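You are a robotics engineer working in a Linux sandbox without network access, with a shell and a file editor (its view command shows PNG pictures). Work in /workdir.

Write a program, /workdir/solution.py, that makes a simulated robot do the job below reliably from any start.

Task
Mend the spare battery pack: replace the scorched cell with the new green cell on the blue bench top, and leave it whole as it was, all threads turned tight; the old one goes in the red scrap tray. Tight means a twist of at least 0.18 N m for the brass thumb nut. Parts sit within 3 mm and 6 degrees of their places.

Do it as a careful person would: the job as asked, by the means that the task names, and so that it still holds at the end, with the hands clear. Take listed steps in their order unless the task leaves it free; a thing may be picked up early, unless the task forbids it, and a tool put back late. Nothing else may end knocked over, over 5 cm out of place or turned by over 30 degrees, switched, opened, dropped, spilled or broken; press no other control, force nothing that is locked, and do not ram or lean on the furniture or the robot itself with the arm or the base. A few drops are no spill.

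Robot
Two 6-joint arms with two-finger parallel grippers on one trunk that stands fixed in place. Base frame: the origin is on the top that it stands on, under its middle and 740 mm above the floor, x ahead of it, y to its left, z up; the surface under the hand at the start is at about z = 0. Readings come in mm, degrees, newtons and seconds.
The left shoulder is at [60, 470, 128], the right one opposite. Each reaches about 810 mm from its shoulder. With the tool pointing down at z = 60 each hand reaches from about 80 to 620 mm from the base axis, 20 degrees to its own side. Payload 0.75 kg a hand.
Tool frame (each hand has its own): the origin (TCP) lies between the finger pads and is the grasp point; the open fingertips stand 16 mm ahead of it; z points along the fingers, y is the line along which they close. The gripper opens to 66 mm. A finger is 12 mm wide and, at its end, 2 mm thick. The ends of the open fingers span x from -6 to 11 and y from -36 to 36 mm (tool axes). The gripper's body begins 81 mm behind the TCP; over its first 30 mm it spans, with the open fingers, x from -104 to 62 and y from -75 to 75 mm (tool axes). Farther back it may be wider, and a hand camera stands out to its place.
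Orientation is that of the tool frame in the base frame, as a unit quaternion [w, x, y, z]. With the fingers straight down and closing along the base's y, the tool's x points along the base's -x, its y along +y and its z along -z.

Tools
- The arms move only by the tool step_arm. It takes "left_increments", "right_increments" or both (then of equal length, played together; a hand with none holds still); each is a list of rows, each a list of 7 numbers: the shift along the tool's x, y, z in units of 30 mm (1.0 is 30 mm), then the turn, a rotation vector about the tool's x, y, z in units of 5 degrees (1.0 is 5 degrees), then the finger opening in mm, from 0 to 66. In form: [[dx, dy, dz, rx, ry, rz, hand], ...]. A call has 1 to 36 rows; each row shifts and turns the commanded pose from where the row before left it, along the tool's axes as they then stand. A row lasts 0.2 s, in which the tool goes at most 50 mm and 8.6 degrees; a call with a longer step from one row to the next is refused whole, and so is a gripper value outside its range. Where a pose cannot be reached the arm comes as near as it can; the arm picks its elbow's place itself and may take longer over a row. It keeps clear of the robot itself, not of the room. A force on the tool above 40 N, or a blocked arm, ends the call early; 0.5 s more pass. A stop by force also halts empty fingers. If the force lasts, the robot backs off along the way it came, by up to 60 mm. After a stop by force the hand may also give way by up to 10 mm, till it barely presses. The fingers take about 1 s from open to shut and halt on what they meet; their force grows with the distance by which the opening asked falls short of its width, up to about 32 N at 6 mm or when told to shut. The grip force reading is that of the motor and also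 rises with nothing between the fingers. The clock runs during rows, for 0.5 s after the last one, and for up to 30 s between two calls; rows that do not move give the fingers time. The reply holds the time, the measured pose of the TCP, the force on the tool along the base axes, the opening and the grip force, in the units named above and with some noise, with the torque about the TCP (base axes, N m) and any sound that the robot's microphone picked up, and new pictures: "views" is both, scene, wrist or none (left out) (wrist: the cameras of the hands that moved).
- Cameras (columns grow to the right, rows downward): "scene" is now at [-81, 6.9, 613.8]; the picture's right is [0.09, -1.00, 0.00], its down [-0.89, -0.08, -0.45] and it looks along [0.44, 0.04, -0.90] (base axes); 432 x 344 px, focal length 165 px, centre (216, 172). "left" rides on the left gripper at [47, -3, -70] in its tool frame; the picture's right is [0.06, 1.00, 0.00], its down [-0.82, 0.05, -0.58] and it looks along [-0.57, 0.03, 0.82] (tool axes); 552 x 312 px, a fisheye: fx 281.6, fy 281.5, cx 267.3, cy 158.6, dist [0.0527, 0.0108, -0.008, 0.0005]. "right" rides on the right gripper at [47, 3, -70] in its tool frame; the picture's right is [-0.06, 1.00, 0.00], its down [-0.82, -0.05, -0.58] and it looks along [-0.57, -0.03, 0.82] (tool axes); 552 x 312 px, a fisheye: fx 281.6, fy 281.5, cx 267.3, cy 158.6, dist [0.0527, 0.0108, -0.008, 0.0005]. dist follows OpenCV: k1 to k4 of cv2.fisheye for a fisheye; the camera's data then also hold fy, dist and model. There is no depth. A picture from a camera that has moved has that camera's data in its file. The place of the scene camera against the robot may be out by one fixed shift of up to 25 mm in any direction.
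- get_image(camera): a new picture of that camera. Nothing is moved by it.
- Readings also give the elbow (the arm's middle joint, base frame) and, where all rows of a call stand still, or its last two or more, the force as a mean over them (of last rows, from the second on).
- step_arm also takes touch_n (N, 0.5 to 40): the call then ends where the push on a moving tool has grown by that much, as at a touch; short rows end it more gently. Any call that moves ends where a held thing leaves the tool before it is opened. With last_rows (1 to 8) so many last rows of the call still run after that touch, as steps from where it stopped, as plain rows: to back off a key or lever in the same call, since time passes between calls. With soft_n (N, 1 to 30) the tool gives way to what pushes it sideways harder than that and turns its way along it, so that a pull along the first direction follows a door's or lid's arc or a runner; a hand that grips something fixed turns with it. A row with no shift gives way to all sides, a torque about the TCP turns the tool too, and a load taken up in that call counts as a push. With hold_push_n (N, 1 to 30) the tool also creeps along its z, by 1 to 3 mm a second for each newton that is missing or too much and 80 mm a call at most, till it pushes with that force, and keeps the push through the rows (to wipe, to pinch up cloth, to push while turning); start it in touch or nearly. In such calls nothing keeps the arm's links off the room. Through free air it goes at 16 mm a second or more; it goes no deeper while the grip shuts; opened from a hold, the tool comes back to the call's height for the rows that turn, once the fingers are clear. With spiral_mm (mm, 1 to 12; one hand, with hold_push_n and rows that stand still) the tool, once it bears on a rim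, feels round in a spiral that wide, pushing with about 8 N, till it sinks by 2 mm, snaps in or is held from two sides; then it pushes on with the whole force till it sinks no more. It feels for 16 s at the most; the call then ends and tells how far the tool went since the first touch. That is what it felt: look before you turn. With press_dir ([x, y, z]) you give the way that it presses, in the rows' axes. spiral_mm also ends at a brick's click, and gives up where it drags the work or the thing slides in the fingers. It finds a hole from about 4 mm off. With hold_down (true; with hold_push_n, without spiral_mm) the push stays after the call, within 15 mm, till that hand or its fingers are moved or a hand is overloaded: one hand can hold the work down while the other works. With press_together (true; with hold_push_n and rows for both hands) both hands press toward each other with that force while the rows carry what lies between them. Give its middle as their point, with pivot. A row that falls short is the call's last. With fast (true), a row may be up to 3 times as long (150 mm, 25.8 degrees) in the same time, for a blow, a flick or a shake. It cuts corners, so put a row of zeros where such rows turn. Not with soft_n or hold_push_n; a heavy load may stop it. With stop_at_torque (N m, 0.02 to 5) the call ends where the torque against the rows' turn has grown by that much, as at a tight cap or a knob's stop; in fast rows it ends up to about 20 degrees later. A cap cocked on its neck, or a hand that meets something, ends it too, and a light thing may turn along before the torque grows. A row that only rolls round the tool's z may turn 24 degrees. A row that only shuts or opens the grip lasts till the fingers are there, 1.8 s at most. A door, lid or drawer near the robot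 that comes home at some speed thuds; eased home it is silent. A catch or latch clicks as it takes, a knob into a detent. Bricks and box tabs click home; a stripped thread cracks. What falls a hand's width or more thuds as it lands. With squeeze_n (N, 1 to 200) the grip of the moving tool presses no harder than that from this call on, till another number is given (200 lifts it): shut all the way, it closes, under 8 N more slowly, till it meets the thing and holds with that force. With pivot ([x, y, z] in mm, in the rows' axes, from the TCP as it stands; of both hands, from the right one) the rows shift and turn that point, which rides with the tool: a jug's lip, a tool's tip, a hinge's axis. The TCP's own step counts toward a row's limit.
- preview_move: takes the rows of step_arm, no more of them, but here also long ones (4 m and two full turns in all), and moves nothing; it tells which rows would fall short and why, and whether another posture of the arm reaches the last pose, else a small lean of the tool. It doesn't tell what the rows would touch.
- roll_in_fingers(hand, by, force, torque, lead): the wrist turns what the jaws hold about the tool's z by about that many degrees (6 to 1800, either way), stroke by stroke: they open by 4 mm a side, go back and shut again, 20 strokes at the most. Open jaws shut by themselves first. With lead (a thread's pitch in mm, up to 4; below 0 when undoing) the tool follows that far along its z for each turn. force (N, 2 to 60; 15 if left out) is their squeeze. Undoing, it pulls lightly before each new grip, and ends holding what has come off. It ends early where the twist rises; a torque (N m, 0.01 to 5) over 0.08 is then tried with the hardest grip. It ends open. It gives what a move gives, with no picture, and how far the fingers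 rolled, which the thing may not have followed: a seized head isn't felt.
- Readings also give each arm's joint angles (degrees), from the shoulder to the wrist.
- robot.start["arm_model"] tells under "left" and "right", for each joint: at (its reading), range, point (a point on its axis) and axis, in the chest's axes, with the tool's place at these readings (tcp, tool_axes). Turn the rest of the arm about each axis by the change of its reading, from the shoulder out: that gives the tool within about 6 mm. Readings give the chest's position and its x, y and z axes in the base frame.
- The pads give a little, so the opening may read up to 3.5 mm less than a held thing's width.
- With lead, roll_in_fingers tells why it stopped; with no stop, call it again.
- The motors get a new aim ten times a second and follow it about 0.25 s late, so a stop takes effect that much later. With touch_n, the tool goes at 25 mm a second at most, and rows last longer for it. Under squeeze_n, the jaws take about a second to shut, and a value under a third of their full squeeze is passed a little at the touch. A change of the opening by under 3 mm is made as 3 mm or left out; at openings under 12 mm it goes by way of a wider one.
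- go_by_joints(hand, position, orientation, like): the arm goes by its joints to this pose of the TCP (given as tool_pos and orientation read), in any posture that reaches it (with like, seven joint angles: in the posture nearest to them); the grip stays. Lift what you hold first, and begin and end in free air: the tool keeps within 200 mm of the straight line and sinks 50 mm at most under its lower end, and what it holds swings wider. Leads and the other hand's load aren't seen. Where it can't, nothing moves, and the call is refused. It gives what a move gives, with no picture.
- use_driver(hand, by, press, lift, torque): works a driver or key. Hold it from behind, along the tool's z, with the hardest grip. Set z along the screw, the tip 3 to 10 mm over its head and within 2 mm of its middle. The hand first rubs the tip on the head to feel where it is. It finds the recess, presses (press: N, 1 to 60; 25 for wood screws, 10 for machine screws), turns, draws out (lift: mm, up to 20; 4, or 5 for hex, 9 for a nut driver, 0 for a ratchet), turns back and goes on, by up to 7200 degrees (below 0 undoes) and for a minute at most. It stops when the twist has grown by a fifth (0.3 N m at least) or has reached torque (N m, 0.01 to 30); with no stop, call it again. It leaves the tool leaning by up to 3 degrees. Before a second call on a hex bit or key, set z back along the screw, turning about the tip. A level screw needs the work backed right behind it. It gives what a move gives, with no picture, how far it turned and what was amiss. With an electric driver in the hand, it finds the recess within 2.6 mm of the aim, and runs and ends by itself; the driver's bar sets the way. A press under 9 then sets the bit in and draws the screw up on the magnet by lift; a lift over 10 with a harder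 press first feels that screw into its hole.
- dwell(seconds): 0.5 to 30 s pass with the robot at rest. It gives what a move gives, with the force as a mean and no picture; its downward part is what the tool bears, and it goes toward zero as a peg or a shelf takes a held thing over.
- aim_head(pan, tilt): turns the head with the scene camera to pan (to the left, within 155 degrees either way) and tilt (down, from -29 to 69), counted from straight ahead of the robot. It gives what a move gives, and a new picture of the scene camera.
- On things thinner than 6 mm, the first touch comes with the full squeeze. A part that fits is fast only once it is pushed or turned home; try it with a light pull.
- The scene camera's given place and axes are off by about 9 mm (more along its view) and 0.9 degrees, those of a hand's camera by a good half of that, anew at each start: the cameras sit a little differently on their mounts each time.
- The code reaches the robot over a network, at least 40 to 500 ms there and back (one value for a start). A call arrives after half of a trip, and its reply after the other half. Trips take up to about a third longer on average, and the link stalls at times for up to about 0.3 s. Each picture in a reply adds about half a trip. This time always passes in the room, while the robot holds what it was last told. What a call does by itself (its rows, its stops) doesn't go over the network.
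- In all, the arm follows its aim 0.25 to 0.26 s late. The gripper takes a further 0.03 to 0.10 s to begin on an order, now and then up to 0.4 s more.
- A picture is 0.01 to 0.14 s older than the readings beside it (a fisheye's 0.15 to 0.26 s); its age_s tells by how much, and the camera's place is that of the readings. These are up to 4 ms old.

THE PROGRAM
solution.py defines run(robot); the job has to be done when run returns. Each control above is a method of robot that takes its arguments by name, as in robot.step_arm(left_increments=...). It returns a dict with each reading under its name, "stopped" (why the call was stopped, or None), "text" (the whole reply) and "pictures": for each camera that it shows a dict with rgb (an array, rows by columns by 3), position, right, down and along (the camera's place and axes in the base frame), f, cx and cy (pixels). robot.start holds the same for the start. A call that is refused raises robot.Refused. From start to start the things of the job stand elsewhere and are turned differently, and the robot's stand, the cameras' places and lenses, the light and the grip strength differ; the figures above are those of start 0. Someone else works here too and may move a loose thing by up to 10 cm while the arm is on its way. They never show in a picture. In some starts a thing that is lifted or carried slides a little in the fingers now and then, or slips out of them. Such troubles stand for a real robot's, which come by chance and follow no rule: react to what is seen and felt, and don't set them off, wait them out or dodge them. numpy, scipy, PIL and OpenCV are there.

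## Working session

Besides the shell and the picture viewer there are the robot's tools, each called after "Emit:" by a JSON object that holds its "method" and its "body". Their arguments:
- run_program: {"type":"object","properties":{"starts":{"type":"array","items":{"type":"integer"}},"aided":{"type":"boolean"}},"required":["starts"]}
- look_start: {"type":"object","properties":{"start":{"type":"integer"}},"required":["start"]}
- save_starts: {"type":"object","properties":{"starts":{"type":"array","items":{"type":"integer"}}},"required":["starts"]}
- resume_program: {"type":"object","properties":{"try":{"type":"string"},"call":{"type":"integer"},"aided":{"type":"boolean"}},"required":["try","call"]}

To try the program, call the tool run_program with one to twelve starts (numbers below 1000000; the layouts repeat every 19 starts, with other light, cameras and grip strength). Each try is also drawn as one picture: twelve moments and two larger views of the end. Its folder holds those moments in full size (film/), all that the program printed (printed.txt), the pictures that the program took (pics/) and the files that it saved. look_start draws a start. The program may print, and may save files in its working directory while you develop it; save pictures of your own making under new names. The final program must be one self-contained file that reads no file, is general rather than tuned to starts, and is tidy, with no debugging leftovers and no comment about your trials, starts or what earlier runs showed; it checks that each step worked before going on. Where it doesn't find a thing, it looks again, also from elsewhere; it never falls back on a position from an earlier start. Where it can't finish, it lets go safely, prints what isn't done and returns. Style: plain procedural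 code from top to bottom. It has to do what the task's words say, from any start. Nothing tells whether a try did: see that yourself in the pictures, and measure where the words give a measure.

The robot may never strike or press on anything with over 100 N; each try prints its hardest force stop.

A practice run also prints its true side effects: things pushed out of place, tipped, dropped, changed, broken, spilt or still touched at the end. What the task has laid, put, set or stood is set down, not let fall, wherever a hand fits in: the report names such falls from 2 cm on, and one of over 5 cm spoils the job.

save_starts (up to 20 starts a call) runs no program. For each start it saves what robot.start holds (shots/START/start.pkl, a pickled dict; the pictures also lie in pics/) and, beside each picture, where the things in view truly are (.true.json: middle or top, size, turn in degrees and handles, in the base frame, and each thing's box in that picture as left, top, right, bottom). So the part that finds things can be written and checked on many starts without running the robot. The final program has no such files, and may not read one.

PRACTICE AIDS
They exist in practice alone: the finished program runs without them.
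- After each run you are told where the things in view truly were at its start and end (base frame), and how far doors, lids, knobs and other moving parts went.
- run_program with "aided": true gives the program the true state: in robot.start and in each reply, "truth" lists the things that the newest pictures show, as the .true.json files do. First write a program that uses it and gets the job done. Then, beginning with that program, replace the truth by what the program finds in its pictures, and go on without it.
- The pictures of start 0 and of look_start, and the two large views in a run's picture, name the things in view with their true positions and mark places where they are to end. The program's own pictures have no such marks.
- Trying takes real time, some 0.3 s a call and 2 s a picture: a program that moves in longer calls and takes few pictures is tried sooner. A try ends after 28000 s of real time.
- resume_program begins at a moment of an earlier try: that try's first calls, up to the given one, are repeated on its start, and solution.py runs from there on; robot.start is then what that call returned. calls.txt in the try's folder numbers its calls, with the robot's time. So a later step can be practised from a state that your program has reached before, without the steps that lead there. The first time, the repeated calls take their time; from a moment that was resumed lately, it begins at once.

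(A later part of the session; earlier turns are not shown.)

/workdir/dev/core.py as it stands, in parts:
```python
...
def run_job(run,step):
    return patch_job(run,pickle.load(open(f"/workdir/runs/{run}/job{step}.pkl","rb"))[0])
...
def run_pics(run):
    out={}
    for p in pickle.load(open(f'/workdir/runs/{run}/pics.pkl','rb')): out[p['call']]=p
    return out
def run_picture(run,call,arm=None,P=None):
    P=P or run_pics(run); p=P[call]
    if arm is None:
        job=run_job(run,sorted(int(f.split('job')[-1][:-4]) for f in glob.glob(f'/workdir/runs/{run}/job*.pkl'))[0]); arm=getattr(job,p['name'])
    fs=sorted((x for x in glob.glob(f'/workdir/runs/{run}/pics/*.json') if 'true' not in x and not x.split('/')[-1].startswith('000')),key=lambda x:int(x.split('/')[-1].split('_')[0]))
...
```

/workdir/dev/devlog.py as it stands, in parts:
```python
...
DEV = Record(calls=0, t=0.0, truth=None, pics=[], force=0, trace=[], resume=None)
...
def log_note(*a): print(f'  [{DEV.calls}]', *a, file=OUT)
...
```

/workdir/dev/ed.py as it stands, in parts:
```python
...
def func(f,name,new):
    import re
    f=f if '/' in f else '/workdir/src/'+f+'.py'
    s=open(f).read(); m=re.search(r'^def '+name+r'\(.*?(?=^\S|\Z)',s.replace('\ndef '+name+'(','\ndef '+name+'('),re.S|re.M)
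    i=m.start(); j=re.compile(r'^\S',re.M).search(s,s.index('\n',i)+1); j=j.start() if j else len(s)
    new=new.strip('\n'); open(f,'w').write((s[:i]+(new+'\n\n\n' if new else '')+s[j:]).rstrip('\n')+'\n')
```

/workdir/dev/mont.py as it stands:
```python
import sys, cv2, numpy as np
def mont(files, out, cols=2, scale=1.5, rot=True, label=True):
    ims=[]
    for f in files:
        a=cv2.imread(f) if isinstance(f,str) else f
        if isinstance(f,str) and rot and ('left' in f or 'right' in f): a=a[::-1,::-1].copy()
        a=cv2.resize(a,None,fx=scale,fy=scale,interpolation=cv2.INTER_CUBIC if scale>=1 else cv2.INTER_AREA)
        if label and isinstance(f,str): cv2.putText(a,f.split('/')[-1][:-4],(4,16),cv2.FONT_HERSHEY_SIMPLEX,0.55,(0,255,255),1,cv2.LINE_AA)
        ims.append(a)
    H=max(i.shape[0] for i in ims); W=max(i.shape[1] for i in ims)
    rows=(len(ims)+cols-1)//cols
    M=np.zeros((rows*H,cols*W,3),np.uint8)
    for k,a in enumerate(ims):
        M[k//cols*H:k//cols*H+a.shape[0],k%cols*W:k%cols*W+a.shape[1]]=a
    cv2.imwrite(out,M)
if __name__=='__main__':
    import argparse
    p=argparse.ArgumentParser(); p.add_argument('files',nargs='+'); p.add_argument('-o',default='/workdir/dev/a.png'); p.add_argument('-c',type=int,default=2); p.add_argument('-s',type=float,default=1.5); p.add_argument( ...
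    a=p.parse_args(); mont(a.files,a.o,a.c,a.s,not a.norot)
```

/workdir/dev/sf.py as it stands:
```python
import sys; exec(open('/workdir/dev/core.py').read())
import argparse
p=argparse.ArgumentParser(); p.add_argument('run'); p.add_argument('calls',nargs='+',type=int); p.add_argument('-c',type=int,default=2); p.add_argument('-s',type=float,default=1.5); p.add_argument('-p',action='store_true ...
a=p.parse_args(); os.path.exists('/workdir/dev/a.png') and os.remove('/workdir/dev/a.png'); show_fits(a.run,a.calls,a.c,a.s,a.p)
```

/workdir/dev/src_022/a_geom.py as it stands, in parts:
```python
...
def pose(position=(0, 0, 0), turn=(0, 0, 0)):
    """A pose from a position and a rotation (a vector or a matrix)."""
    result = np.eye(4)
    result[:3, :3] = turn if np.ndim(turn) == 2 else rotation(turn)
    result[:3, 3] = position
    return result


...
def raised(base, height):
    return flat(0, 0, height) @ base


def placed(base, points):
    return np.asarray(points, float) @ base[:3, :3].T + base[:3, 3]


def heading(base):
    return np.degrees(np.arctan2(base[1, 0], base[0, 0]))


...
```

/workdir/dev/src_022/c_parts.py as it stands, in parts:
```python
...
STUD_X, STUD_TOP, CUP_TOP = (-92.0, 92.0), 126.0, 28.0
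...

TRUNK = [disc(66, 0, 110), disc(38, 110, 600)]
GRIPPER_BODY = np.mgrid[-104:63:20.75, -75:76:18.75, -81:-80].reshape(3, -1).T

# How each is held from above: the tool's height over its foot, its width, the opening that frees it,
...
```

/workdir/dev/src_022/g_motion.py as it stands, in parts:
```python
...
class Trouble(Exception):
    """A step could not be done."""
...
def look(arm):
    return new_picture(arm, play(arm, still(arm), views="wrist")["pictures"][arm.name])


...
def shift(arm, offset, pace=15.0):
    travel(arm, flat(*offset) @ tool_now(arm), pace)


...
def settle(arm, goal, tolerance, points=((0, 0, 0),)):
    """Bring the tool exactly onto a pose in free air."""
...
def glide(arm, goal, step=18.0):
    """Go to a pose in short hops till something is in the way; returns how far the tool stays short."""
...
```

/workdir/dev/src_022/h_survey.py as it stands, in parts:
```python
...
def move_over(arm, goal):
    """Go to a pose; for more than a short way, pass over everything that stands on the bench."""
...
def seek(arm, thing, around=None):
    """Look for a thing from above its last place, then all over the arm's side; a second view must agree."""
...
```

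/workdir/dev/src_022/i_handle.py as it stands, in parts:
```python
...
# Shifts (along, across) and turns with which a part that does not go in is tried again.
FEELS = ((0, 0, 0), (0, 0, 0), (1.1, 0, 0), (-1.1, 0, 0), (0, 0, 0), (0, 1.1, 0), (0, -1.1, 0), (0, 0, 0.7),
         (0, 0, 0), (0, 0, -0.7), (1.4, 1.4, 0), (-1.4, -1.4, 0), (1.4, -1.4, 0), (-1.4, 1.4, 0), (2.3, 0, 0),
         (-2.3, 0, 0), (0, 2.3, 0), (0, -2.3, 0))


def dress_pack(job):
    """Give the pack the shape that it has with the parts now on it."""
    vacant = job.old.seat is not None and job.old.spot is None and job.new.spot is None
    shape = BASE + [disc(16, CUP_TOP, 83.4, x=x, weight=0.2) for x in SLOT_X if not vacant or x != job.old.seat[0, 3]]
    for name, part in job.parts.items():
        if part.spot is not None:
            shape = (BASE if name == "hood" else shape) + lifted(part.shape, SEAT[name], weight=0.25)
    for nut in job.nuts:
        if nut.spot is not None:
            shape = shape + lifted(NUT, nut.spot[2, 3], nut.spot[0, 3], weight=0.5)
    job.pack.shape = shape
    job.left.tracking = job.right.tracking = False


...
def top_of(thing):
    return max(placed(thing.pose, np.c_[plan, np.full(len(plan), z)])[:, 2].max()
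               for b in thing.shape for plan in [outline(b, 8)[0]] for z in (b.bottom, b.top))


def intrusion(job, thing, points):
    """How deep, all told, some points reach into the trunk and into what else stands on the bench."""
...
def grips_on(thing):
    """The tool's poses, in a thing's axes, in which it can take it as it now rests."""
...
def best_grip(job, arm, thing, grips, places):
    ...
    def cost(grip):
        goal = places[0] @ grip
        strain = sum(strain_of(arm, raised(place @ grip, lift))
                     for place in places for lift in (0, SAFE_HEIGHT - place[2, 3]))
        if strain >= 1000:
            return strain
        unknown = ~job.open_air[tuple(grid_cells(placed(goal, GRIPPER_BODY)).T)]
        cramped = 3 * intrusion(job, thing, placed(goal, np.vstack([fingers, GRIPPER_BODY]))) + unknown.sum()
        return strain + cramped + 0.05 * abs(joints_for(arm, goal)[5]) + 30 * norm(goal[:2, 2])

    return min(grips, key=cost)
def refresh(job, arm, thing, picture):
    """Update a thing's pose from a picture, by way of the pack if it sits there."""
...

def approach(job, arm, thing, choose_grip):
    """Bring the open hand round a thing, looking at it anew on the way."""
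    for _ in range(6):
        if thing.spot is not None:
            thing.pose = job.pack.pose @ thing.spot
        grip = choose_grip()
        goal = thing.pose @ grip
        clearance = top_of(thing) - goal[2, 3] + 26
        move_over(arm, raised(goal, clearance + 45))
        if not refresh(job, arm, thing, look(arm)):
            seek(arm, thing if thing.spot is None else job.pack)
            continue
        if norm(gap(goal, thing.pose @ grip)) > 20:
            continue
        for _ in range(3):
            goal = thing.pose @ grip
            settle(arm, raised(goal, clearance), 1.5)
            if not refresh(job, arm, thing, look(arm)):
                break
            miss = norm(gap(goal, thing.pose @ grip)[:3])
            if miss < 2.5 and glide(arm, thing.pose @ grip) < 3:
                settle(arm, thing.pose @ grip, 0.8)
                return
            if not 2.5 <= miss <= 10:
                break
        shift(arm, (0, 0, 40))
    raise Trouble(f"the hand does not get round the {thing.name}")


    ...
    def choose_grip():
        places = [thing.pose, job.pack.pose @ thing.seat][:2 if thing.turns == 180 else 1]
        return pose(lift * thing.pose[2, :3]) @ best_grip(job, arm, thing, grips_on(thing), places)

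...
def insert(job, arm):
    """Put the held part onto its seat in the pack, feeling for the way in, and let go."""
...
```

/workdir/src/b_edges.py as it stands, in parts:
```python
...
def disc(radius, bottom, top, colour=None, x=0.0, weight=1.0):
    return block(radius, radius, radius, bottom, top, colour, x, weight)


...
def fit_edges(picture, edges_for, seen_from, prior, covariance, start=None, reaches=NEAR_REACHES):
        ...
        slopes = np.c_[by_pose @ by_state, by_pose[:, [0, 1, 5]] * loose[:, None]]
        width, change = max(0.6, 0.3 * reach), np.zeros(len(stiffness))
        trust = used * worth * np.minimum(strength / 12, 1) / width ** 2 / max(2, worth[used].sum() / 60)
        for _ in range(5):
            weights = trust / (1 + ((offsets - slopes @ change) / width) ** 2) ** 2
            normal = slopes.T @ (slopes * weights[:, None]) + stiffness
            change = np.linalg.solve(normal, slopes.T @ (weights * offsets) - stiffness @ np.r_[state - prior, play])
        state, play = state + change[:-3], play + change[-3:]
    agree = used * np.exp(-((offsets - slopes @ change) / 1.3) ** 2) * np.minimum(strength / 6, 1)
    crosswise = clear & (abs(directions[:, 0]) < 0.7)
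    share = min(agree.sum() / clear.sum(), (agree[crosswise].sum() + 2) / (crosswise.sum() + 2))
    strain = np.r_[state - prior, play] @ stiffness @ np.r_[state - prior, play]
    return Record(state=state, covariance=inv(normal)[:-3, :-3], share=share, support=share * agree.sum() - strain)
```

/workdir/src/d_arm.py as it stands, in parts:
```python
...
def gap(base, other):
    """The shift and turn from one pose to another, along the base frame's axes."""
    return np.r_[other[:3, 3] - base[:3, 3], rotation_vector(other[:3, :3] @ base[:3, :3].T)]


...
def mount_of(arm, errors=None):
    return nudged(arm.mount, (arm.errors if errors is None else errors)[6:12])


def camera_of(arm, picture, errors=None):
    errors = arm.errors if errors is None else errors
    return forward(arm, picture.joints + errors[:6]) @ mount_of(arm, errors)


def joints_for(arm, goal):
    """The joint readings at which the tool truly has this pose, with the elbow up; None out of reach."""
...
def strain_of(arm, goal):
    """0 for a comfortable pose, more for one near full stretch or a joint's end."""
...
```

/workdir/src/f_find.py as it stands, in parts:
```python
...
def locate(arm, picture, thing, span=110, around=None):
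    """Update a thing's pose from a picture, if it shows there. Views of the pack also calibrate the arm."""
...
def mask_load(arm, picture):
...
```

```bash
cd /workdir && cat > dev/replay.py <<'E'
# replay the pack fits of a run with the current code: python3 dev/replay.py RUN step [last call]
import sys; exec(open('/workdir/dev/core.py').read())
def fits_text(fits): return ' '.join('%.2f/%.2f/%d%s' % (f.share, f.colour, f.support, 't' if getattr(f, 'tracked', 0) else '') for f in sorted(fits, key=lambda f: -f.merit)[:3])
def log_fits(arm,pic,thing,fits,fit): print(c,arm.name[0],fits_text(fits), 'NO' if fit is None else (fit.pose[:3,3].round(1),round(float(heading(fit.pose)),1),fit.state[:6]),end=' ')
run=sys.argv[1]; P=run_pics(run); job=run_job(run,int(sys.argv[2])); first=pickle.load(open(f'/workdir/runs/{run}/job{sys.argv[2]}.pkl','rb'))[1]
last=int(sys.argv[3]) if len(sys.argv)>3 else 9999
job.pack.watcher=job.left; job.pack.level=0; n=len(job.pack.shape)
for c in sorted(P):
    if not first<c<=last: continue
    fits=P[c].get('fits',[]); mine=[f for f in fits if f[0]=='pack']
    if not mine: continue
    arm=getattr(job,P[c]['name']); e=arm.errors; _,pic=run_picture(run,c,arm,P); arm.errors=e
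    if fits[0][0]=='hold':
        arm.load=Record(shape=fits[0][1]); arm.hold=mount_of(arm)@(fits[0][2] if fits[0][2] is not None else fits[0][3]); mask_load(arm,pic)
    job.pack.shape=mine[0][1]
    for b in job.pack.shape:
        if not hasattr(b,'loose'): b.loose=0<b.weight<=0.25 and b.half[0]!=16
    if len(job.pack.shape)!=n:
        n=len(job.pack.shape)
        for a in (job.left,job.right): a.doubt[12:,12:]+=np.diag([1.5,1.5,0,0,0,.7])**2
    fit=locate(arm,pic,job.pack)
    if fit and mine[0][2] is not None:
        studs=[(x,0,120) for x in STUD_X]; print('old-new', (placed(inv(fit.relative)@mine[0][2],studs)-studs).ravel().round(1),end='')
    print()
E
python3 dev/replay.py 022_start28 10 650 & python3 dev/replay.py 022_start35 10 700 > /tmp/b.txt; wait; cat /tmp/b.txt
```

```text
440 l 0.87/1.00/170t 0.88/1.00/173 0.88/1.00/172 (array([114.7, 152. ,   0.1]), -84.5, array([ 1.26,  0.23, -0.02, -1.54, -2.21,  1.58])) old-new [ 0. -0. -0.  0. -0. -0.]
451 l 0.74/0.83/290t 0.74/0.83/289 0.74/0.83/289 (array([115.1, 151.9,   0.1]), -84.5, array([ 1.26,  0.22, -0.03, -1.53, -2.2 ,  1.58])) old-new [ 0.1 -0.3 -0.1  0.1 -0.2 -0.1]
467 l 0.74/0.73/81t 0.77/0.74/86 0.76/0.74/84 (array([115.1, 151.8,   0.1]), -84.4, array([ 1.27,  0.22, -0.08, -1.51, -2.24,  1.6 ])) old-new [-1.4 -6.7  0.2 -1.5 -0.3  0.4]
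501 l 0.00/0.00/0t NO 
504 l 0.00/0.00/0t NO 
506 l 0.00/0.00/0t NO 
508 l 0.00/0.00/0t NO 
520 l 0.71/0.58/404t 0.74/0.57/419 0.73/0.57/416 (array([115.1, 151.8,   0.1]), -84.5, array([ 1.22,  0.21, -0.08, -1.51, -2.25,  1.59])) old-new [-0.5 -0.4 -0.1 -0.5 -0.2  0.3]
522 l 0.71/0.47/417t 0.72/0.46/424 0.71/0.46/416 (array([115.1, 151.9,   0.1]), -84.5, array([ 1.25,  0.24, -0.08, -1.51, -2.27,  1.64])) old-new [-0.6 -0.4 -0.1 -0.6 -0.2  0.5]
536 l 0.69/0.83/69t 0.70/0.83/73 0.70/0.83/73 (array([115.2, 151.9,   0.1]), -84.4, array([ 1.27,  0.25, -0.06, -1.48, -2.26,  1.62])) old-new [-0.7 -0.4  0.  -0.7 -0.2  0.5]
557 l 0.89/0.90/117t 0.90/0.88/118 0.90/0.88/117 (array([115.3, 152.8,   0.1]), -84.7, array([ 1.27,  0.25, -0.07, -1.47, -2.27,  1.62])) old-new [-1.   0.6  0.  -1.   0.4  0.7]
573 l 0.74/0.96/85t 0.70/0.96/81 0.56/0.98/63 (array([115.1, 153.1,   0.1]), -84.5, array([ 1.27,  0.27, -0.09, -1.47, -2.25,  1.58])) old-new [-1.6  1.5  0.3 -1.7  0.5  1.1]
600 l 0.74/0.97/80t 0.68/0.98/74 0.67/0.98/73 (array([115.2, 153.1,   0.1]), -84.5, array([ 1.27,  0.27, -0.08, -1.46, -2.25,  1.56])) old-new [-1.8  1.3  0.3 -1.8  0.3  1. ]
611 l 0.80/0.93/325t 0.79/0.93/318 0.79/0.93/316 (array([115.1, 151.7,   0.1]), -84.6, array([ 1.29,  0.23, -0.03, -1.53, -2.28,  1.56])) 
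613 l 0.52/0.89/93t 0.53/0.89/96 0.52/0.89/94 (array([115.1, 151.6,   0.1]), -84.5, array([ 1.28,  0.2 , -0.02, -1.58, -2.26,  1.57])) old-new [ 0.  -0.1  0.1  0.  -0.4  0.3]
616 l 0.78/0.94/91t 0.78/0.94/91 0.78/0.94/91 (array([115.2, 151.5,   0.1]), -84.5, array([ 1.31,  0.22, -0.02, -1.53, -2.26,  1.57])) old-new [ 0.1 -0.1 -0.   0.1 -0.3  0.1]
618 l 0.68/0.96/71t 0.68/0.96/74 0.68/0.96/73 (array([115.1, 151.3,   0.1]), -84.5, array([ 1.28,  0.21,  0.03, -1.49, -2.29,  1.59])) old-new [ 0.  -0.1 -0.   0.  -0.3  0.1]
647 l 0.82/0.91/283 0.82/0.91/282 0.49/0.91/137t (array([114.9, 152.5,  -0. ]), -84.6, array([ 1.29,  0.19,  0.02, -1.55, -2.32,  1.56])) 
400 l 0.92/1.00/217t 0.92/1.00/217 0.92/1.00/217 (array([203.1,  99.9,   0. ]), -80.4, array([ 0.77,  0.19, -0.43,  0.42, -1.55,  6.19])) old-new [ 0.  -0.   0.   0.  -0.1 -0. ]
411 l 0.79/0.86/347t 0.79/0.86/347 0.79/0.86/345 (array([203.1,  99.7,   0. ]), -80.5, array([ 0.77,  0.18, -0.44,  0.42, -1.54,  6.18])) old-new [ 0.1 -0.1 -0.   0.1 -0.2 -0.1]
426 l 0.92/0.77/172t 0.92/0.78/173 0.92/0.77/174 (array([203.2,  99.5,   0. ]), -80.5, array([ 0.78,  0.19, -0.49,  0.41, -1.55,  6.2 ])) old-new [ 0.1 -0.2 -0.1  0.1 -0.2 -0.1]
447 l 0.85/0.93/116t 0.85/0.94/118 0.85/0.94/117 (array([203. ,  98.6,   0. ]), -80.2, array([ 0.77,  0.23, -0.46,  0.41, -1.55,  6.23])) old-new [ 0.4 -0.3 -0.   0.4 -0.5 -0.2]
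463 l 0.85/1.00/96t 0.90/1.00/102 0.86/1.00/97 (array([203.1,  98.7,   0. ]), -80.3, array([ 0.77,  0.23, -0.47,  0.41, -1.55,  6.26])) old-new [ 0.1 -0.5 -0.   0.1 -0.5 -0. ]
471 l 0.88/0.93/304t 0.88/0.93/307 0.88/0.93/307 (array([202.9,  99.7,   0. ]), -80.4, array([ 0.77,  0.24, -0.46,  0.41, -1.54,  6.27])) old-new [ 0.1 -0.4 -0.2  0.1 -0.5 -0.3]
474 l 0.64/0.89/75t 0.66/0.88/80 0.65/0.88/79 (array([202.9,  99.7,   0. ]), -80.4, array([ 0.78,  0.23, -0.46,  0.37, -1.54,  6.28])) old-new [-0.  -0.2 -0.1 -0.  -0.4 -0.2]
476 l 0.69/0.92/66t 0.68/0.92/64 0.56/0.93/39 (array([203. ,  99.9,   0. ]), -80.5, array([ 0.8 ,  0.25, -0.47,  0.36, -1.52,  6.28])) 
479 l 0.66/0.93/77t 0.68/0.93/82 0.68/0.93/81 (array([203.1,  99.9,   0. ]), -80.5, array([ 0.79,  0.26, -0.48,  0.27, -1.5 ,  6.29])) old-new [-0.1 -0.2 -0.3 -0.1 -0.2 -0.5]
481 l 0.72/0.92/70t 0.73/0.92/72 0.72/0.92/70 (array([203.3, 100. ,   0. ]), -80.6, array([ 0.82,  0.27, -0.49,  0.25, -1.5 ,  6.29])) old-new [ -0.2   0.1  -0.2  -0.5 -10.4  -0.5]
507 l 0.90/0.86/326t 0.89/0.86/327 0.89/0.86/324 (array([203.3, 100.1,   0. ]), -80.5, array([ 0.85,  0.23, -0.51,  0.26, -1.53,  6.29])) old-new [-0.3 -0.1 -0.2 -0.3  0.1  0.1]
509 l 0.77/0.93/155t 0.76/0.94/151 0.75/0.94/151 (array([203.1, 100.2,   0. ]), -80.5, array([ 0.85,  0.23, -0.5 ,  0.24, -1.53,  6.27])) old-new [-0.1  0.  -0.2 -0.1 -0.  -0.1]
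512 l 0.84/0.95/297t 0.85/0.95/306 0.85/0.95/304 (array([203.2, 100.2,   0. ]), -80.3, array([ 0.87,  0.23, -0.51,  0.28, -1.53,  6.27])) old-new [ 0.   0.  -0.2  0.   0.1 -0.1]
515 l 0.89/0.89/258t 0.89/0.89/259 0.88/0.89/255 (array([203.2, 100.1,   0. ]), -80.3, array([ 0.86,  0.24, -0.49,  0.27, -1.54,  6.27])) old-new [ 0.   0.1 -0.2  0.   0.1 -0.1]
622 l 0.90/1.00/58t 0.90/1.00/59 0.90/1.00/59 (array([203.2, 100.1,   0. ]), -80.4, array([ 0.79,  0.23, -0.47,  0.22, -1.49,  6.23])) old-new [ 0.2  0.  -0.2  0.2  0.   0. ]
632 l 0.76/0.95/97t 0.73/0.96/94 0.73/0.96/93 (array([203.1, 100.8,   0. ]), -80.2, array([ 0.75,  0.21, -0.45,  0.32, -1.47,  6.19])) old-new [-0.2 -0.7 -0.2 -0.2  0.   0.1]
635 l 0.83/0.84/404t 0.80/0.84/389 0.80/0.84/386 (array([203.7, 100.5,   0. ]), -80.4, array([ 0.73,  0.24, -0.5 ,  0.41, -1.53,  6.18])) old-new [-0.2 -0.1 -0.1 -0.2 -0.1 -0.2]
637 l 0.54/0.88/216t 0.54/0.88/215 0.53/0.88/214 (array([203.6, 100.4,   0. ]), -80.4, array([ 0.73,  0.29, -0.58,  0.41, -1.54,  6.17])) old-new [-0.1 -0.2 -0.2 -0.1 -0.2 -0.1]
657 l 0.88/0.97/181t 0.87/0.98/179 0.87/0.98/178 (array([203.7, 100.2,   0. ]), -80.4, array([ 0.72,  0.29, -0.58,  0.39, -1.55,  6.17])) old-new [ 0.3 -1.5 -0.6  0.2 -0.2 -0.5]
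659 l 0.86/0.82/338t 0.88/0.82/352 0.87/0.82/349 (array([203.5, 100. ,   0. ]), -80.4, array([ 0.72,  0.3 , -0.57,  0.36, -1.54,  6.16])) old-new [ 0.  -0.2 -0.2  0.   0.2 -0.3]
662 l 0.83/0.82/428t 0.84/0.82/430 0.84/0.82/429 (array([203.6, 100. ,   0. ]), -80.5, array([ 0.73,  0.28, -0.59,  0.37, -1.53,  6.15])) old-new [-0.  -0.1 -0.2 -0.  -0.1 -0.4]
664 l 0.83/0.89/379t 0.85/0.89/381 0.82/0.89/373 (array([203.6, 100. ,   0.1]), -80.5, array([ 0.74,  0.3 , -0.63,  0.39, -1.55,  6.16])) old-new [-0.1 -0.3 -0.2 -0.1 -0.2 -0.4]
678 l 0.87/0.96/176t 0.86/0.96/174 0.85/0.96/173 (array([203.7,  99.8,   0.1]), -80.5, array([ 0.74,  0.3 , -0.62,  0.37, -1.56,  6.14])) old-new [ 0.3 -2.1 -0.7  0.3 -0.3 -0.6]
680 l 0.85/0.84/331t 0.85/0.84/335 0.85/0.84/335 (array([203.7,  99.8,   0.1]), -80.5, array([ 0.75,  0.31, -0.61,  0.34, -1.58,  6.09])) old-new [ 0.1 -0.2 -0.   0.1  0.2 -0.3]
683 l 0.88/0.91/250t 0.88/0.92/253 0.88/0.92/253 (array([203.7,  99.9,   0.1]), -80.4, array([ 0.76,  0.32, -0.6 ,  0.32, -1.56,  6.08])) old-new [ 0.  -0.6 -0.4  0.   0.1 -0.4]
686 l 0.85/0.90/181t 0.87/0.91/187 0.87/0.91/186 (array([203.7, 100. ,   0.1]), -80.4, array([ 0.76,  0.37, -0.65,  0.31, -1.55,  6.09])) 
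689 l 0.87/0.92/237t 0.88/0.92/242 0.87/0.92/240 (array([203.6, 100. ,   0.1]), -80.4, array([ 0.76,  0.36, -0.65,  0.29, -1.51,  6.08])) old-new [-0.  -0.2 -0.4 -0.   0.  -0.4]
691 l 0.89/0.91/195t 0.90/0.92/196 0.90/0.91/196 (array([203.6, 100. ,   0.1]), -80.4, array([ 0.75,  0.37, -0.63,  0.28, -1.51,  6.08])) 
694 l 0.87/0.91/240t 0.87/0.91/244 0.87/0.91/243 (array([203.6, 100.1,   0.1]), -80.4, array([ 0.77,  0.36, -0.62,  0.28, -1.52,  6.1 ])) old-new [-0.  -0.2 -0.4 -0.   0.  -0.5]
697 l 0.88/0.91/188t 0.88/0.91/187 0.88/0.91/187 (array([203.6, 100.2,   0.1]), -80.4, array([ 0.77,  0.4 , -0.67,  0.28, -1.52,  6.1 ])) 
700 l 0.88/0.93/241t 0.88/0.93/244 0.88/0.93/243 (array([203.6, 100.2,   0.1]), -80.4, array([ 0.78,  0.41, -0.67,  0.27, -1.47,  6.1 ])) old-new [ 0.  -0.3 -0.4  0.  -0.  -0.6]
```

```bash
cd /workdir && python3 dev/sf.py 022_start28 573 613 -c 2 -s 1.6 && cp dev/a.png dev/b.png && python3 dev/sf.py 022_start35 637 474 -c 2 -s 1.6 && python3 -c "
import cv2,numpy as np
cv2.imwrite('/workdir/dev/a.png',np.vstack([cv2.imread('/workdir/dev/b.png'),cv2.imread('/workdir/dev/a.png')]))"
```

```text
Traceback (most recent call last):
  File "/workdir/dev/sf.py", line 4, in <module>
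    a=p.parse_args(); os.path.exists('/workdir/dev/a.png') and os.remove('/workdir/dev/a.png'); show_fits(a.run,a.calls,a.c,a.s,a.p)
                                                                                                ~~~~~~~~~^^^^^^^^^^^^^^^^^^^^^^^^^^^
  File "<string>", line 56, in show_fits
  File "b_edges", line 86, in visible_edges
AttributeError: 'types.SimpleNamespace' object has no attribute 'loose'
```

View /workdir/dev/a.png

```text
The path /workdir/dev/a.png does not exist. Please provide a valid path.
```

```bash
cd /workdir && python3 - <<'E'
import sys; sys.path.insert(0,'/workdir/dev'); from ed import *
sub('/workdir/dev/core.py',"    for p in pickle.load(open(f'/workdir/runs/{run}/pics.pkl','rb')): out[p['call']]=p\n","""    for p in pickle.load(open(f'/workdir/runs/{run}/pics.pkl','rb')):
        out[p['call']]=p
        for f in p.get('fits',[]):
            for b in f[1]:
                if not hasattr(b,'loose'): b.loose=f[0]=='pack' and 0<b.weight<=0.25 and b.half[0]!=16
""")
E
python3 dev/sf.py 022_start28 573 613 -c 2 -s 1.6 && cp dev/a.png dev/b.png && python3 dev/sf.py 022_start35 637 474 -c 2 -s 1.6 && python3 -c "
import cv2,numpy as np
cv2.imwrite('/workdir/dev/a.png',np.vstack([cv2.imread('/workdir/dev/b.png'),cv2.imread('/workdir/dev/a.png')]))"
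```

```text
(no output)
```

View /workdir/dev/a.png

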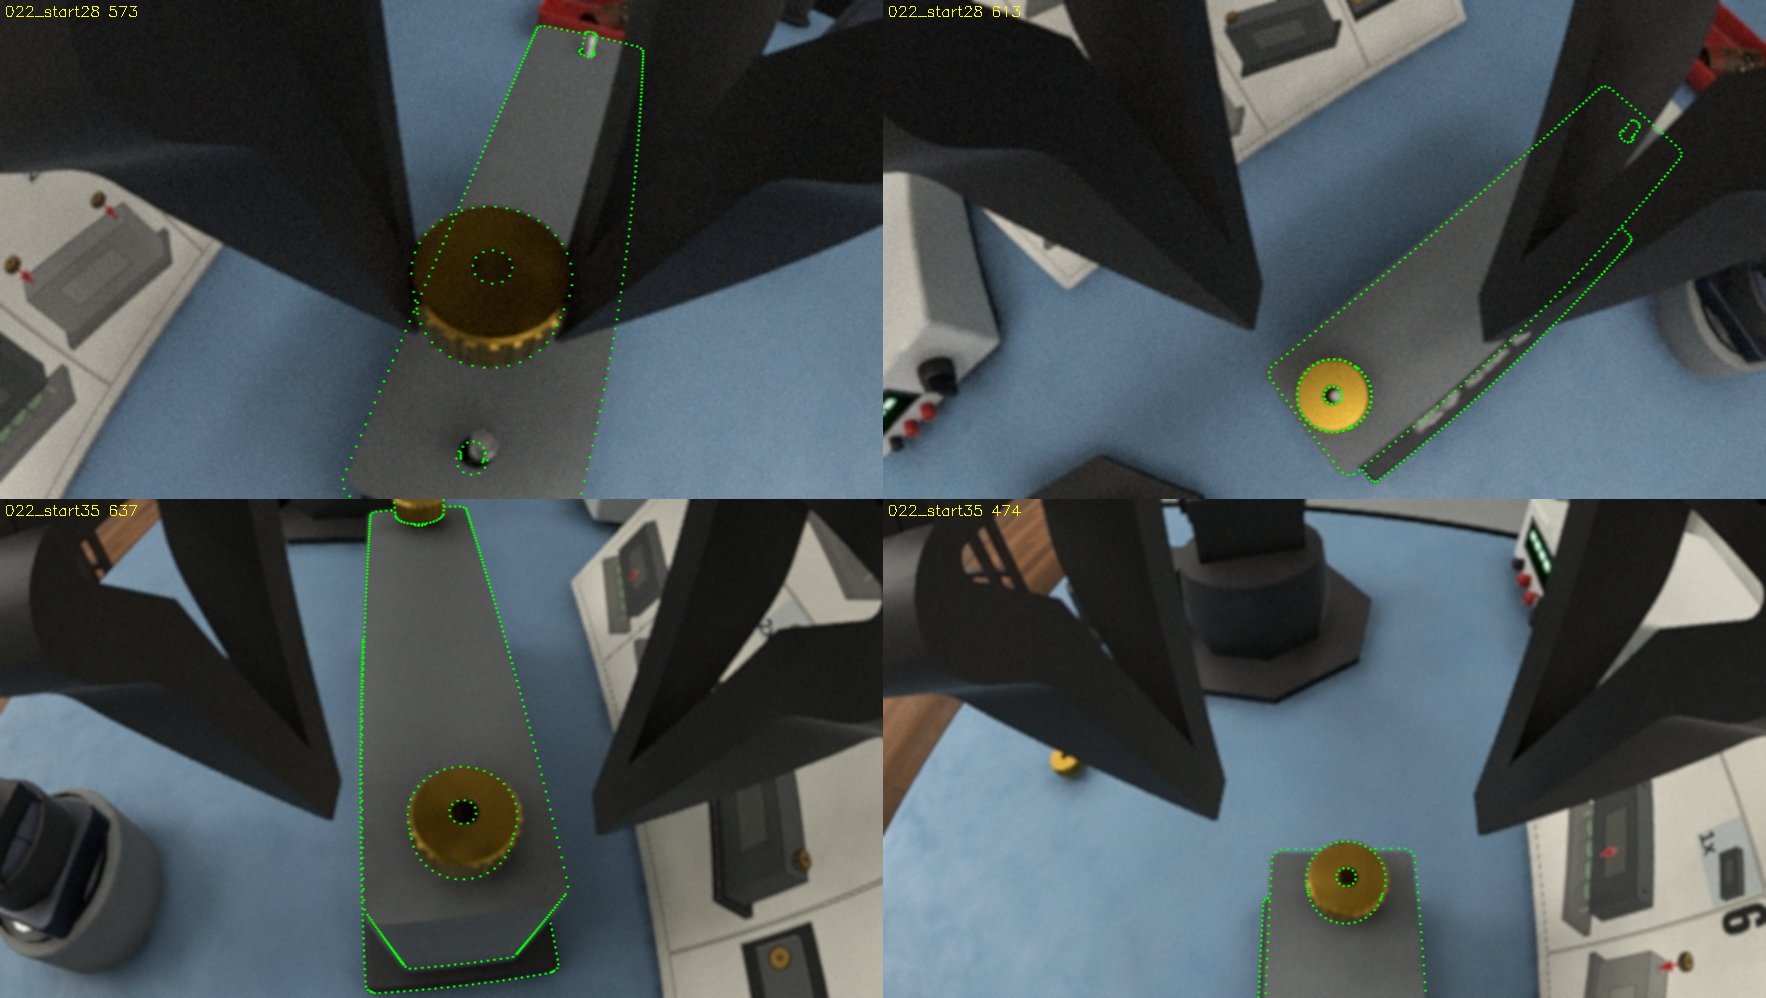

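```bash
cd /workdir && cat dev/t45.py; cat > dev/t53.py <<'E'
import sys; exec(open('/workdir/dev/core.py').read())
for run in ('022_start31','022_start28'):
    job=run_job(run,8); arm=job.right; P=run_pics(run)
    first=pickle.load(open(f'/workdir/runs/{run}/job8.pkl','rb'))[1]
    import re
    l=[l for l in open(f'/workdir/runs/{run}/log.txt') if 'r new cell' in l][2]; print(l[:100])
    v=[float(x) for x in re.findall(r'\[([^\]]*)\]',l)[1].split()]
    for c in sorted(P):
        f=[f for f in P[c].get('fits',[]) if f[0]=='new cell' and f[2] is not None and P[c]['name']=='right']
        if f and c>first+4: _,pic=run_picture(run,c,arm,P); job.new.pose=camera_of(arm,pic)@f[0][2]; break
    print(job.new.pose[:3,3],job.new.pose[:3,2])
    for g in grips_on(job.new):
        goal=job.new.pose@g; out=[]
        for T in ([disc(66,0,110),disc(38,110,600)],[disc(66,0,110),disc(22,110,600)],[disc(60,0,110),disc(15,110,600)]):
            TRUNK[:]=T; out.append(intrusion(job,job.new,placed(goal,GRIPPER_BODY)))
        print(goal[:3,2],goal[:3,0],goal[:3,3],strain_of(arm,goal),np.round(out,1))
E
python3 dev/t53.py; grep -v settle runs/022_start31/log.txt | sed -n '/^== 8/,$p' | cut -c1-180 | head -30
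```

```text
exec(open('/workdir/dev/core.py').read())
def fix(job):
    for arm in (job.left,job.right):
        arm.spin=np.sign(arm.axes[5]@arm.home_tool[:3,2]); arm.lost=None; arm.sightings=5
    job.open_air = cv2.morphologyEx(job.free.astype(np.uint8), cv2.MORPH_CLOSE, np.ones((35, 35))) > 0
    for n,x in zip(job.nuts,STUD_X): n.seat=flat(n.stud_x,0,NUT_REST)
    for k,p in job.parts.items(): p.seat=flat(0,0,SEAT[k])
    job.tray.seat=job.pack.seat=None
    job.old.seat=job.new.seat=None if job.slot is None else flat(SLOT_X[job.slot] if job.slot in (0,1,2,3) else job.slot,0,14)
    return job
def describe(job,arm,thing):
    t=time.time()
    if thing.spot is not None: thing.pose=job.pack.pose@thing.spot
    places=[thing.pose, job.pack.pose @ thing.seat][:2 if thing.turns == 180 else 1]
    g=best_grip(job,arm,thing,grips_on(thing),places); goal=thing.pose@g
    fingers = [(x, side * (GRIPS[thing.name].opening / 2 + spread), z) for side in (-1, 1)
               for z, xs, spread in ((16, (-6, 11), 4), (-15, (-15, 17), 14), (-45, (-25, 22), 30)) for x in xs]
    print('  ',arm.name[0],thing.name,goal[:3,3].round(),'z',goal[:3,2].round(2),'j',joints_for(arm,goal).round(),'strain',round(strain_of(arm,goal)),'intr',round(intrusion(job,thing,placed(goal,np.vstack([fingers,GRIPPER_BODY])))),'unk',(~job.open_air[tuple(grid_cells(placed(goal, GRIPPER_BODY)).T)]).sum(),'%.1fs'%(time.time()-t))
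if __name__=='__main__':
  for s in sys.argv[1:]:
    run=f'021_start{s}'; print(run)
    for step in (1,2,3,4,5,7,8,9,10,11,12,13):
        try: job=fix(run_job(run,step))
        except FileNotFoundError as e: continue
        if step in(1,2): n=job.nuts[step-1]; describe(job,nut_arm(job,n),n)
        if step in(3,4,5): describe(job,job.left,job.parts[('hood','board','spacer')[step-3]])
        if step==7: job.old.spot=job.old.seat; describe(job,job.left,job.old)
        if step==8 and job.new.pose is not None: describe(job,job.right,job.new)
        if step in(9,10,11): describe(job,job.left,job.parts[('spacer','board','hood')[step-9]])
        if step in(12,13): n=job.nuts[step-12]; describe(job,nut_arm(job,n),n); print('      put-back arm',min((job.left, job.right), key=lambda arm: radius_of(arm, n.pose[:3, 3])).name)
  [378] r new cell [ 61.4 -74.6  22.4] -171.5 d [-0.75 -1.28  0.78 -0.    0.4   0.91] 0.79/0.76/107 
[ 62.13 -73.3   21.67] [ 1. -0.  0.]
[-0.   -0.5  -0.87] [-1.  0. -0.] [ 81.14 -68.85  29.46] 0.0 [288.7 241.1 191.5]
[-0.   -0.26 -0.97] [-1.  0. -0.] [ 81.14 -71.02  30.36] 0.0 [179.  136.5 112.3]
[ 0. -0. -1.] [-1.  0. -0.] [ 81.13 -73.35  30.67] 0.0 [32.9  3.5  0. ]
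[ 0.    0.26 -0.97] [-1.  0. -0.] [ 81.12 -75.68  30.36] 0.0 [8.3 0.  0. ]
[ 0.    0.5  -0.87] [-1.  0. -0.] [ 81.11 -77.85  29.47] 0.0 [0. 0. 0.]
  [311] r new cell [ 65.6 -76.9  20.6] -161.0 d [ 0.58  1.01 -0.77  0.    0.1   0.4 ] 0.64/0.86/65 0
[ 65.07 -77.9   21.41] [ 1.   -0.01 -0.  ]
[-0.01 -0.5  -0.87] [-1.    0.01  0.  ] [ 84.13 -73.66  29.2 ] 0.0 [259.9 222.6 176.8]
[-0.   -0.26 -0.97] [-1.    0.01  0.  ] [ 84.1  -75.83  30.1 ] 0.0 [155.8 120.8 109.1]
[-0. -0. -1.] [-1.    0.01  0.  ] [ 84.07 -78.15  30.41] 0.0 [23.7  0.   0. ]
[ 0.    0.26 -0.97] [-1.    0.01  0.  ] [ 84.04 -80.48  30.1 ] 0.0 [2.8 0.  0. ]
[ 0.01  0.5  -0.87] [-1.    0.01  0.  ] [ 84.01 -82.65  29.21] 0.0 [0. 0. 0.]
== 8 fit the new cell call 369 t 766.7 cpu 169
  [372] r new cell [ 79.8 -85.7  22. ] -69.3 d  0.60/0.97/25 0.35/0.01/19 0.28/0.20/8
  [374] r new cell [ 62.4 -73.3  21.8] -71.5 d [ -18.62   12.63   -0.14    0.09   -0.06 -110.78] 0.81/0.86/117 0.56/0.75/56 0.45/0.60/35
  [378] r new cell [ 61.4 -74.6  22.4] -171.5 d [-0.75 -1.28  0.78 -0.    0.4   0.91] 0.79/0.76/107 0.78/0.82/107 0.31/0.59/19
  [380] r new cell [ 60.7 -74.1  23. ] 171.2 d [-0.1   0.18 -0.05 -0.    0.   -0.21] 0.75/0.88/107 0.39/1.00/26 0.42/0.60/33
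  [385] r new cell [ 60.6 -74.2  23.2] 175.0 d [-0.12 -0.14  0.25 -0.    0.2   0.08] 0.81/0.78/112 0.81/0.78/112 0.33/0.51/20
  [387] r new cell [ 60.4 -74.1  23.2] 169.9 d [ 0.01 -0.02 -0.25  0.   -0.14 -0.08] 0.78/0.88/115 0.78/0.88/115 0.43/0.62/34
  [392] r new cell [ 60.7 -74.4  23.2] 175.7 d [ 0.14 -0.12  0.26 -0.    0.05  0.09] 0.80/0.78/111 0.80/0.78/109 0.47/0.66/38
  [394] r new cell [ 60.8 -73.9  23.2] 169.1 d [ 0.16  0.29 -0.2   0.   -0.12 -0.14] 0.79/0.89/118 0.40/0.99/26 0.32/0.58/18
  [399] r new cell [ 60.7 -74.5  23.3] 176.1 d [-0.24 -0.44  0.29 -0.    0.17  0.33] 0.79/0.76/109 0.77/0.84/104 0.39/0.46/23
  [401] r new cell [ 60.6 -73.9  23.2] 169.8 d [ 0.05  0.45 -0.26  0.   -0.14 -0.24] 0.80/0.86/122 0.43/1.00/31 0.42/0.59/31
  [406] r new cell [ 60.9 -74.2  23.2] 176.8 d [ 0.22 -0.25  0.25 -0.    0.15  0.1 ] 0.79/0.76/106 0.79/0.76/107 0.35/0.46/24
  [408] r new cell [ 60.7 -74.   23.2] 171.7 d [-0.2   0.15 -0.21  0.   -0.13 -0.14] 0.79/0.85/121 0.80/0.85/121 0.46/0.63/39
  [413] r new cell [ 60.6 -74.3  23.4] 177.6 d [-0.06 -0.28  0.39 -0.    0.2   0.17] 0.81/0.77/112 0.81/0.77/111 0.48/0.51/34
  [415] r new cell [ 60.6 -73.8  23.3] 170.3 d [ 0.14  0.38 -0.34  0.   -0.19 -0.12] 0.79/0.87/118 0.71/0.92/92 0.48/0.66/41
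  [417] STOP right stopped (right hand): the force on the tool passed its limit at 40 N (the readings are from after the stop); t [-0.8, -2.2, 4.6]
  [418] ! AGAIN the hand does not get round the new cell
  [420] r new cell [ 60.8 -74.1  23.2] 178.0 d [ 0.07 -0.16  0.26 -0.    0.13  0.13] 0.77/0.77/97 0.78/0.77/99 0.44/0.46/27
  [423] r new cell [ 60.7 -74.   23.3] 172.2 d [ 0.01 -0.03 -0.21  0.   -0.17 -0.1 ] 0.79/0.87/118 0.42/0.99/31 0.42/0.74/31
  [428] r new cell [ 60.9 -74.   23. ] 176.6 d [ 0.05  0.1  -0.08  0.   -0.02 -0.09] 0.78/0.76/105 0.78/0.77/104 0.31/0.43/18
  [430] r new cell [ 60.8 -73.9  22.7] 178.1 d [-0.09  0.11 -0.24  0.   -0.05  0.  ] 0.77/0.88/112 0.76/0.88/112 0.42/0.60/32
  [432] STOP right stopped (right hand): the force on the tool passed its limit at 40 N (the readings are from after the stop); t [-1.6, -2.5, 4.2]
  [435] r new cell [ 60.7 -74.4  22.8] -176.1 d [-0.12 -0.38  0.39 -0.    0.22  0.08] 0.77/0.77/95 0.79/0.85/102 0.44/0.55/27
  [438] r new cell [ 60.6 -74.1  22.9] 177.5 d [ 0.09  0.15 -0.18  0.   -0.17 -0.12] 0.79/0.88/117 0.67/0.93/84 0.27/0.58/12
  [443] r new cell [ 60.9 -74.1  23. ] -178.1 d [ 0.13  0.01  0.25 -0.    0.05  0.09] 0.80/0.77/111 0.80/0.77/111 0.51/0.59/46
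  [445] r new cell [ 60.8 -74.1  23.1] 176.9 d [-0.08 -0.07 -0.14  0.   -0.01 -0.06] 0.78/0.88/116 0.78/0.88/115 0.41/0.72/31
  [450] r new cell [ 60.8 -74.4  23.3] -179.2 d [ 0.04 -0.21  0.4  -0.    0.25  0.27] 0.80/0.75/112 0.81/0.75/112 0.44/0.47/29
  [452] r new cell [ 60.7 -74.   23.2] 173.4 d [ 0.05  0.17 -0.39  0.   -0.3  -0.15] 0.76/0.88/109 0.76/0.88/109 0.39/0.77/26
  [457] r new cell [ 60.8 -74.5  23.2] -177.4 d [-0.05 -0.25  0.34 -0.    0.13  0.02] 0.82/0.77/117 0.81/0.77/114 0.49/0.45/36
  [459] r new cell [ 60.7 -74.   23.2] 176.5 d [-0.04  0.27 -0.21  0.   -0.07 -0.1 ] 0.79/0.87/119 0.47/0.63/40 0.40/1.00/27
```

```bash
cd /workdir && cat > dev/e7.py <<'E'
import sys; sys.path.insert(0,'/workdir/dev'); from ed import *
sub('b_edges','''    agree = used * np.exp(-((offsets - slopes @ change) / 1.3) ** 2) * np.minimum(strength / 6, 1)''',
'''    slack = np.hypot(1.2, 0.35 * picture.lens["f"] / norm(placed(relative, points), axis=1))
    agree = used * np.exp(-((offsets - slopes @ change) / slack) ** 2) * np.minimum(strength / 6, 1)''')
sub('c_parts','''TRUNK = [disc(66, 0, 110), disc(38, 110, 600)]
GRIPPER_BODY = np.mgrid[-104:63:20.75, -75:76:18.75, -81:-80].reshape(3, -1).T
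''','''# The gripper's body as a rectangle, and the trunk, thinned by as much as that rectangle is too wide.
GRIPPER_BODY = np.mgrid[-104:63:20.75, -75:76:18.75, -81:-80].reshape(3, -1).T
TRUNK = [disc(60, 0, 110), disc(16, 110, 600)]
''')
sub('i_handle','''FEELS = ((0, 0, 0), (0, 0, 0), (1.1, 0, 0), (-1.1, 0, 0), (0, 0, 0), (0, 1.1, 0), (0, -1.1, 0), (0, 0, 0.7),
         (0, 0, 0), (0, 0, -0.7), (1.4, 1.4, 0), (-1.4, -1.4, 0), (1.4, -1.4, 0), (-1.4, 1.4, 0), (2.3, 0, 0),
         (-2.3, 0, 0), (0, 2.3, 0), (0, -2.3, 0))
''','''FEELS = ((0, 0, 0), (0, 0, 0), (1.3, 0, 0), (-1.3, 0, 0), (0, 1.3, 0), (0, -1.3, 0), (0, 0, 0.7), (0, 0, -0.7),
         (1.8, 1.8, 0), (-1.8, -1.8, 0), (1.8, -1.8, 0), (-1.8, 1.8, 0))


def jostled(job):
    """Allow for the pack having been pushed a little."""
    for arm in (job.left, job.right):
        arm.doubt[12:, 12:] += np.diag([1.5, 1.5, 0, 0, 0, 0.7]) ** 2
''')
sub('i_handle','SEAT[name], weight=0.25)','SEAT[name], weight=0.25, loose=True)')
sub('i_handle','    job.left.tracking = job.right.tracking = False\n','    jostled(job)\n')
sub('i_handle','''        return strain + cramped + 0.05 * abs(joints_for(arm, goal)[5]) + 30 * norm(goal[:2, 2])
''','''        failed = sum(25 * np.exp(-(norm(gap(goal, bad)) / 12) ** 2) for bad in thing.bad_grips)
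        return strain + cramped + failed + 0.05 * abs(joints_for(arm, goal)[5]) + 30 * norm(goal[:2, 2])
''')
func('i_handle','approach','''
def descend(job, arm, thing, grip):
    """Lower the open hand round a thing, looking at it anew on the way; False if it is not where it was."""
    goal = thing.pose @ grip
    clearance = top_of(thing) - goal[2, 3] + 26
    for rise, allowed in ((45, 20), (0, 10), (0, 10), (0, 10)):
        if rise:
            move_over(arm, raised(goal, clearance + rise))
        else:
            settle(arm, raised(goal, clearance), 1.5)
        if not refresh(job, arm, thing, look(arm)):
            return False
        miss, goal = gap(goal, thing.pose @ grip), thing.pose @ grip
        if norm(miss) > allowed:
            return False
        if not rise and norm(miss[:3]) < 2.5:
            if glide(arm, goal) > 3:
                raise Trouble(f"something is in the hand's way to the {thing.name}")
            settle(arm, goal, 0.8)
            return True
    return False


def approach(job, arm, thing, choose_grip):
    """Bring the open hand round a thing; seek it if it does not show, and shun a grip that is held up."""
    for _ in range(7):
        if thing.spot is not None:
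            thing.pose = job.pack.pose @ thing.spot
        grip, before = choose_grip(), thing.pose
        try:
            if descend(job, arm, thing, grip):
                thing.bad_grips.clear()
                return
        except Trouble:
            log_note('bad grip')  #DEV
            thing.bad_grips.append(thing.pose @ grip)
            jostled(job)
        shift(arm, (0, 0, 40))
        if thing.unseen:
            seek(arm, thing if thing.spot is None else job.pack)
    raise Trouble(f"the hand does not get round the {thing.name}")
''')
E
echo
```

```text
(no output)
```

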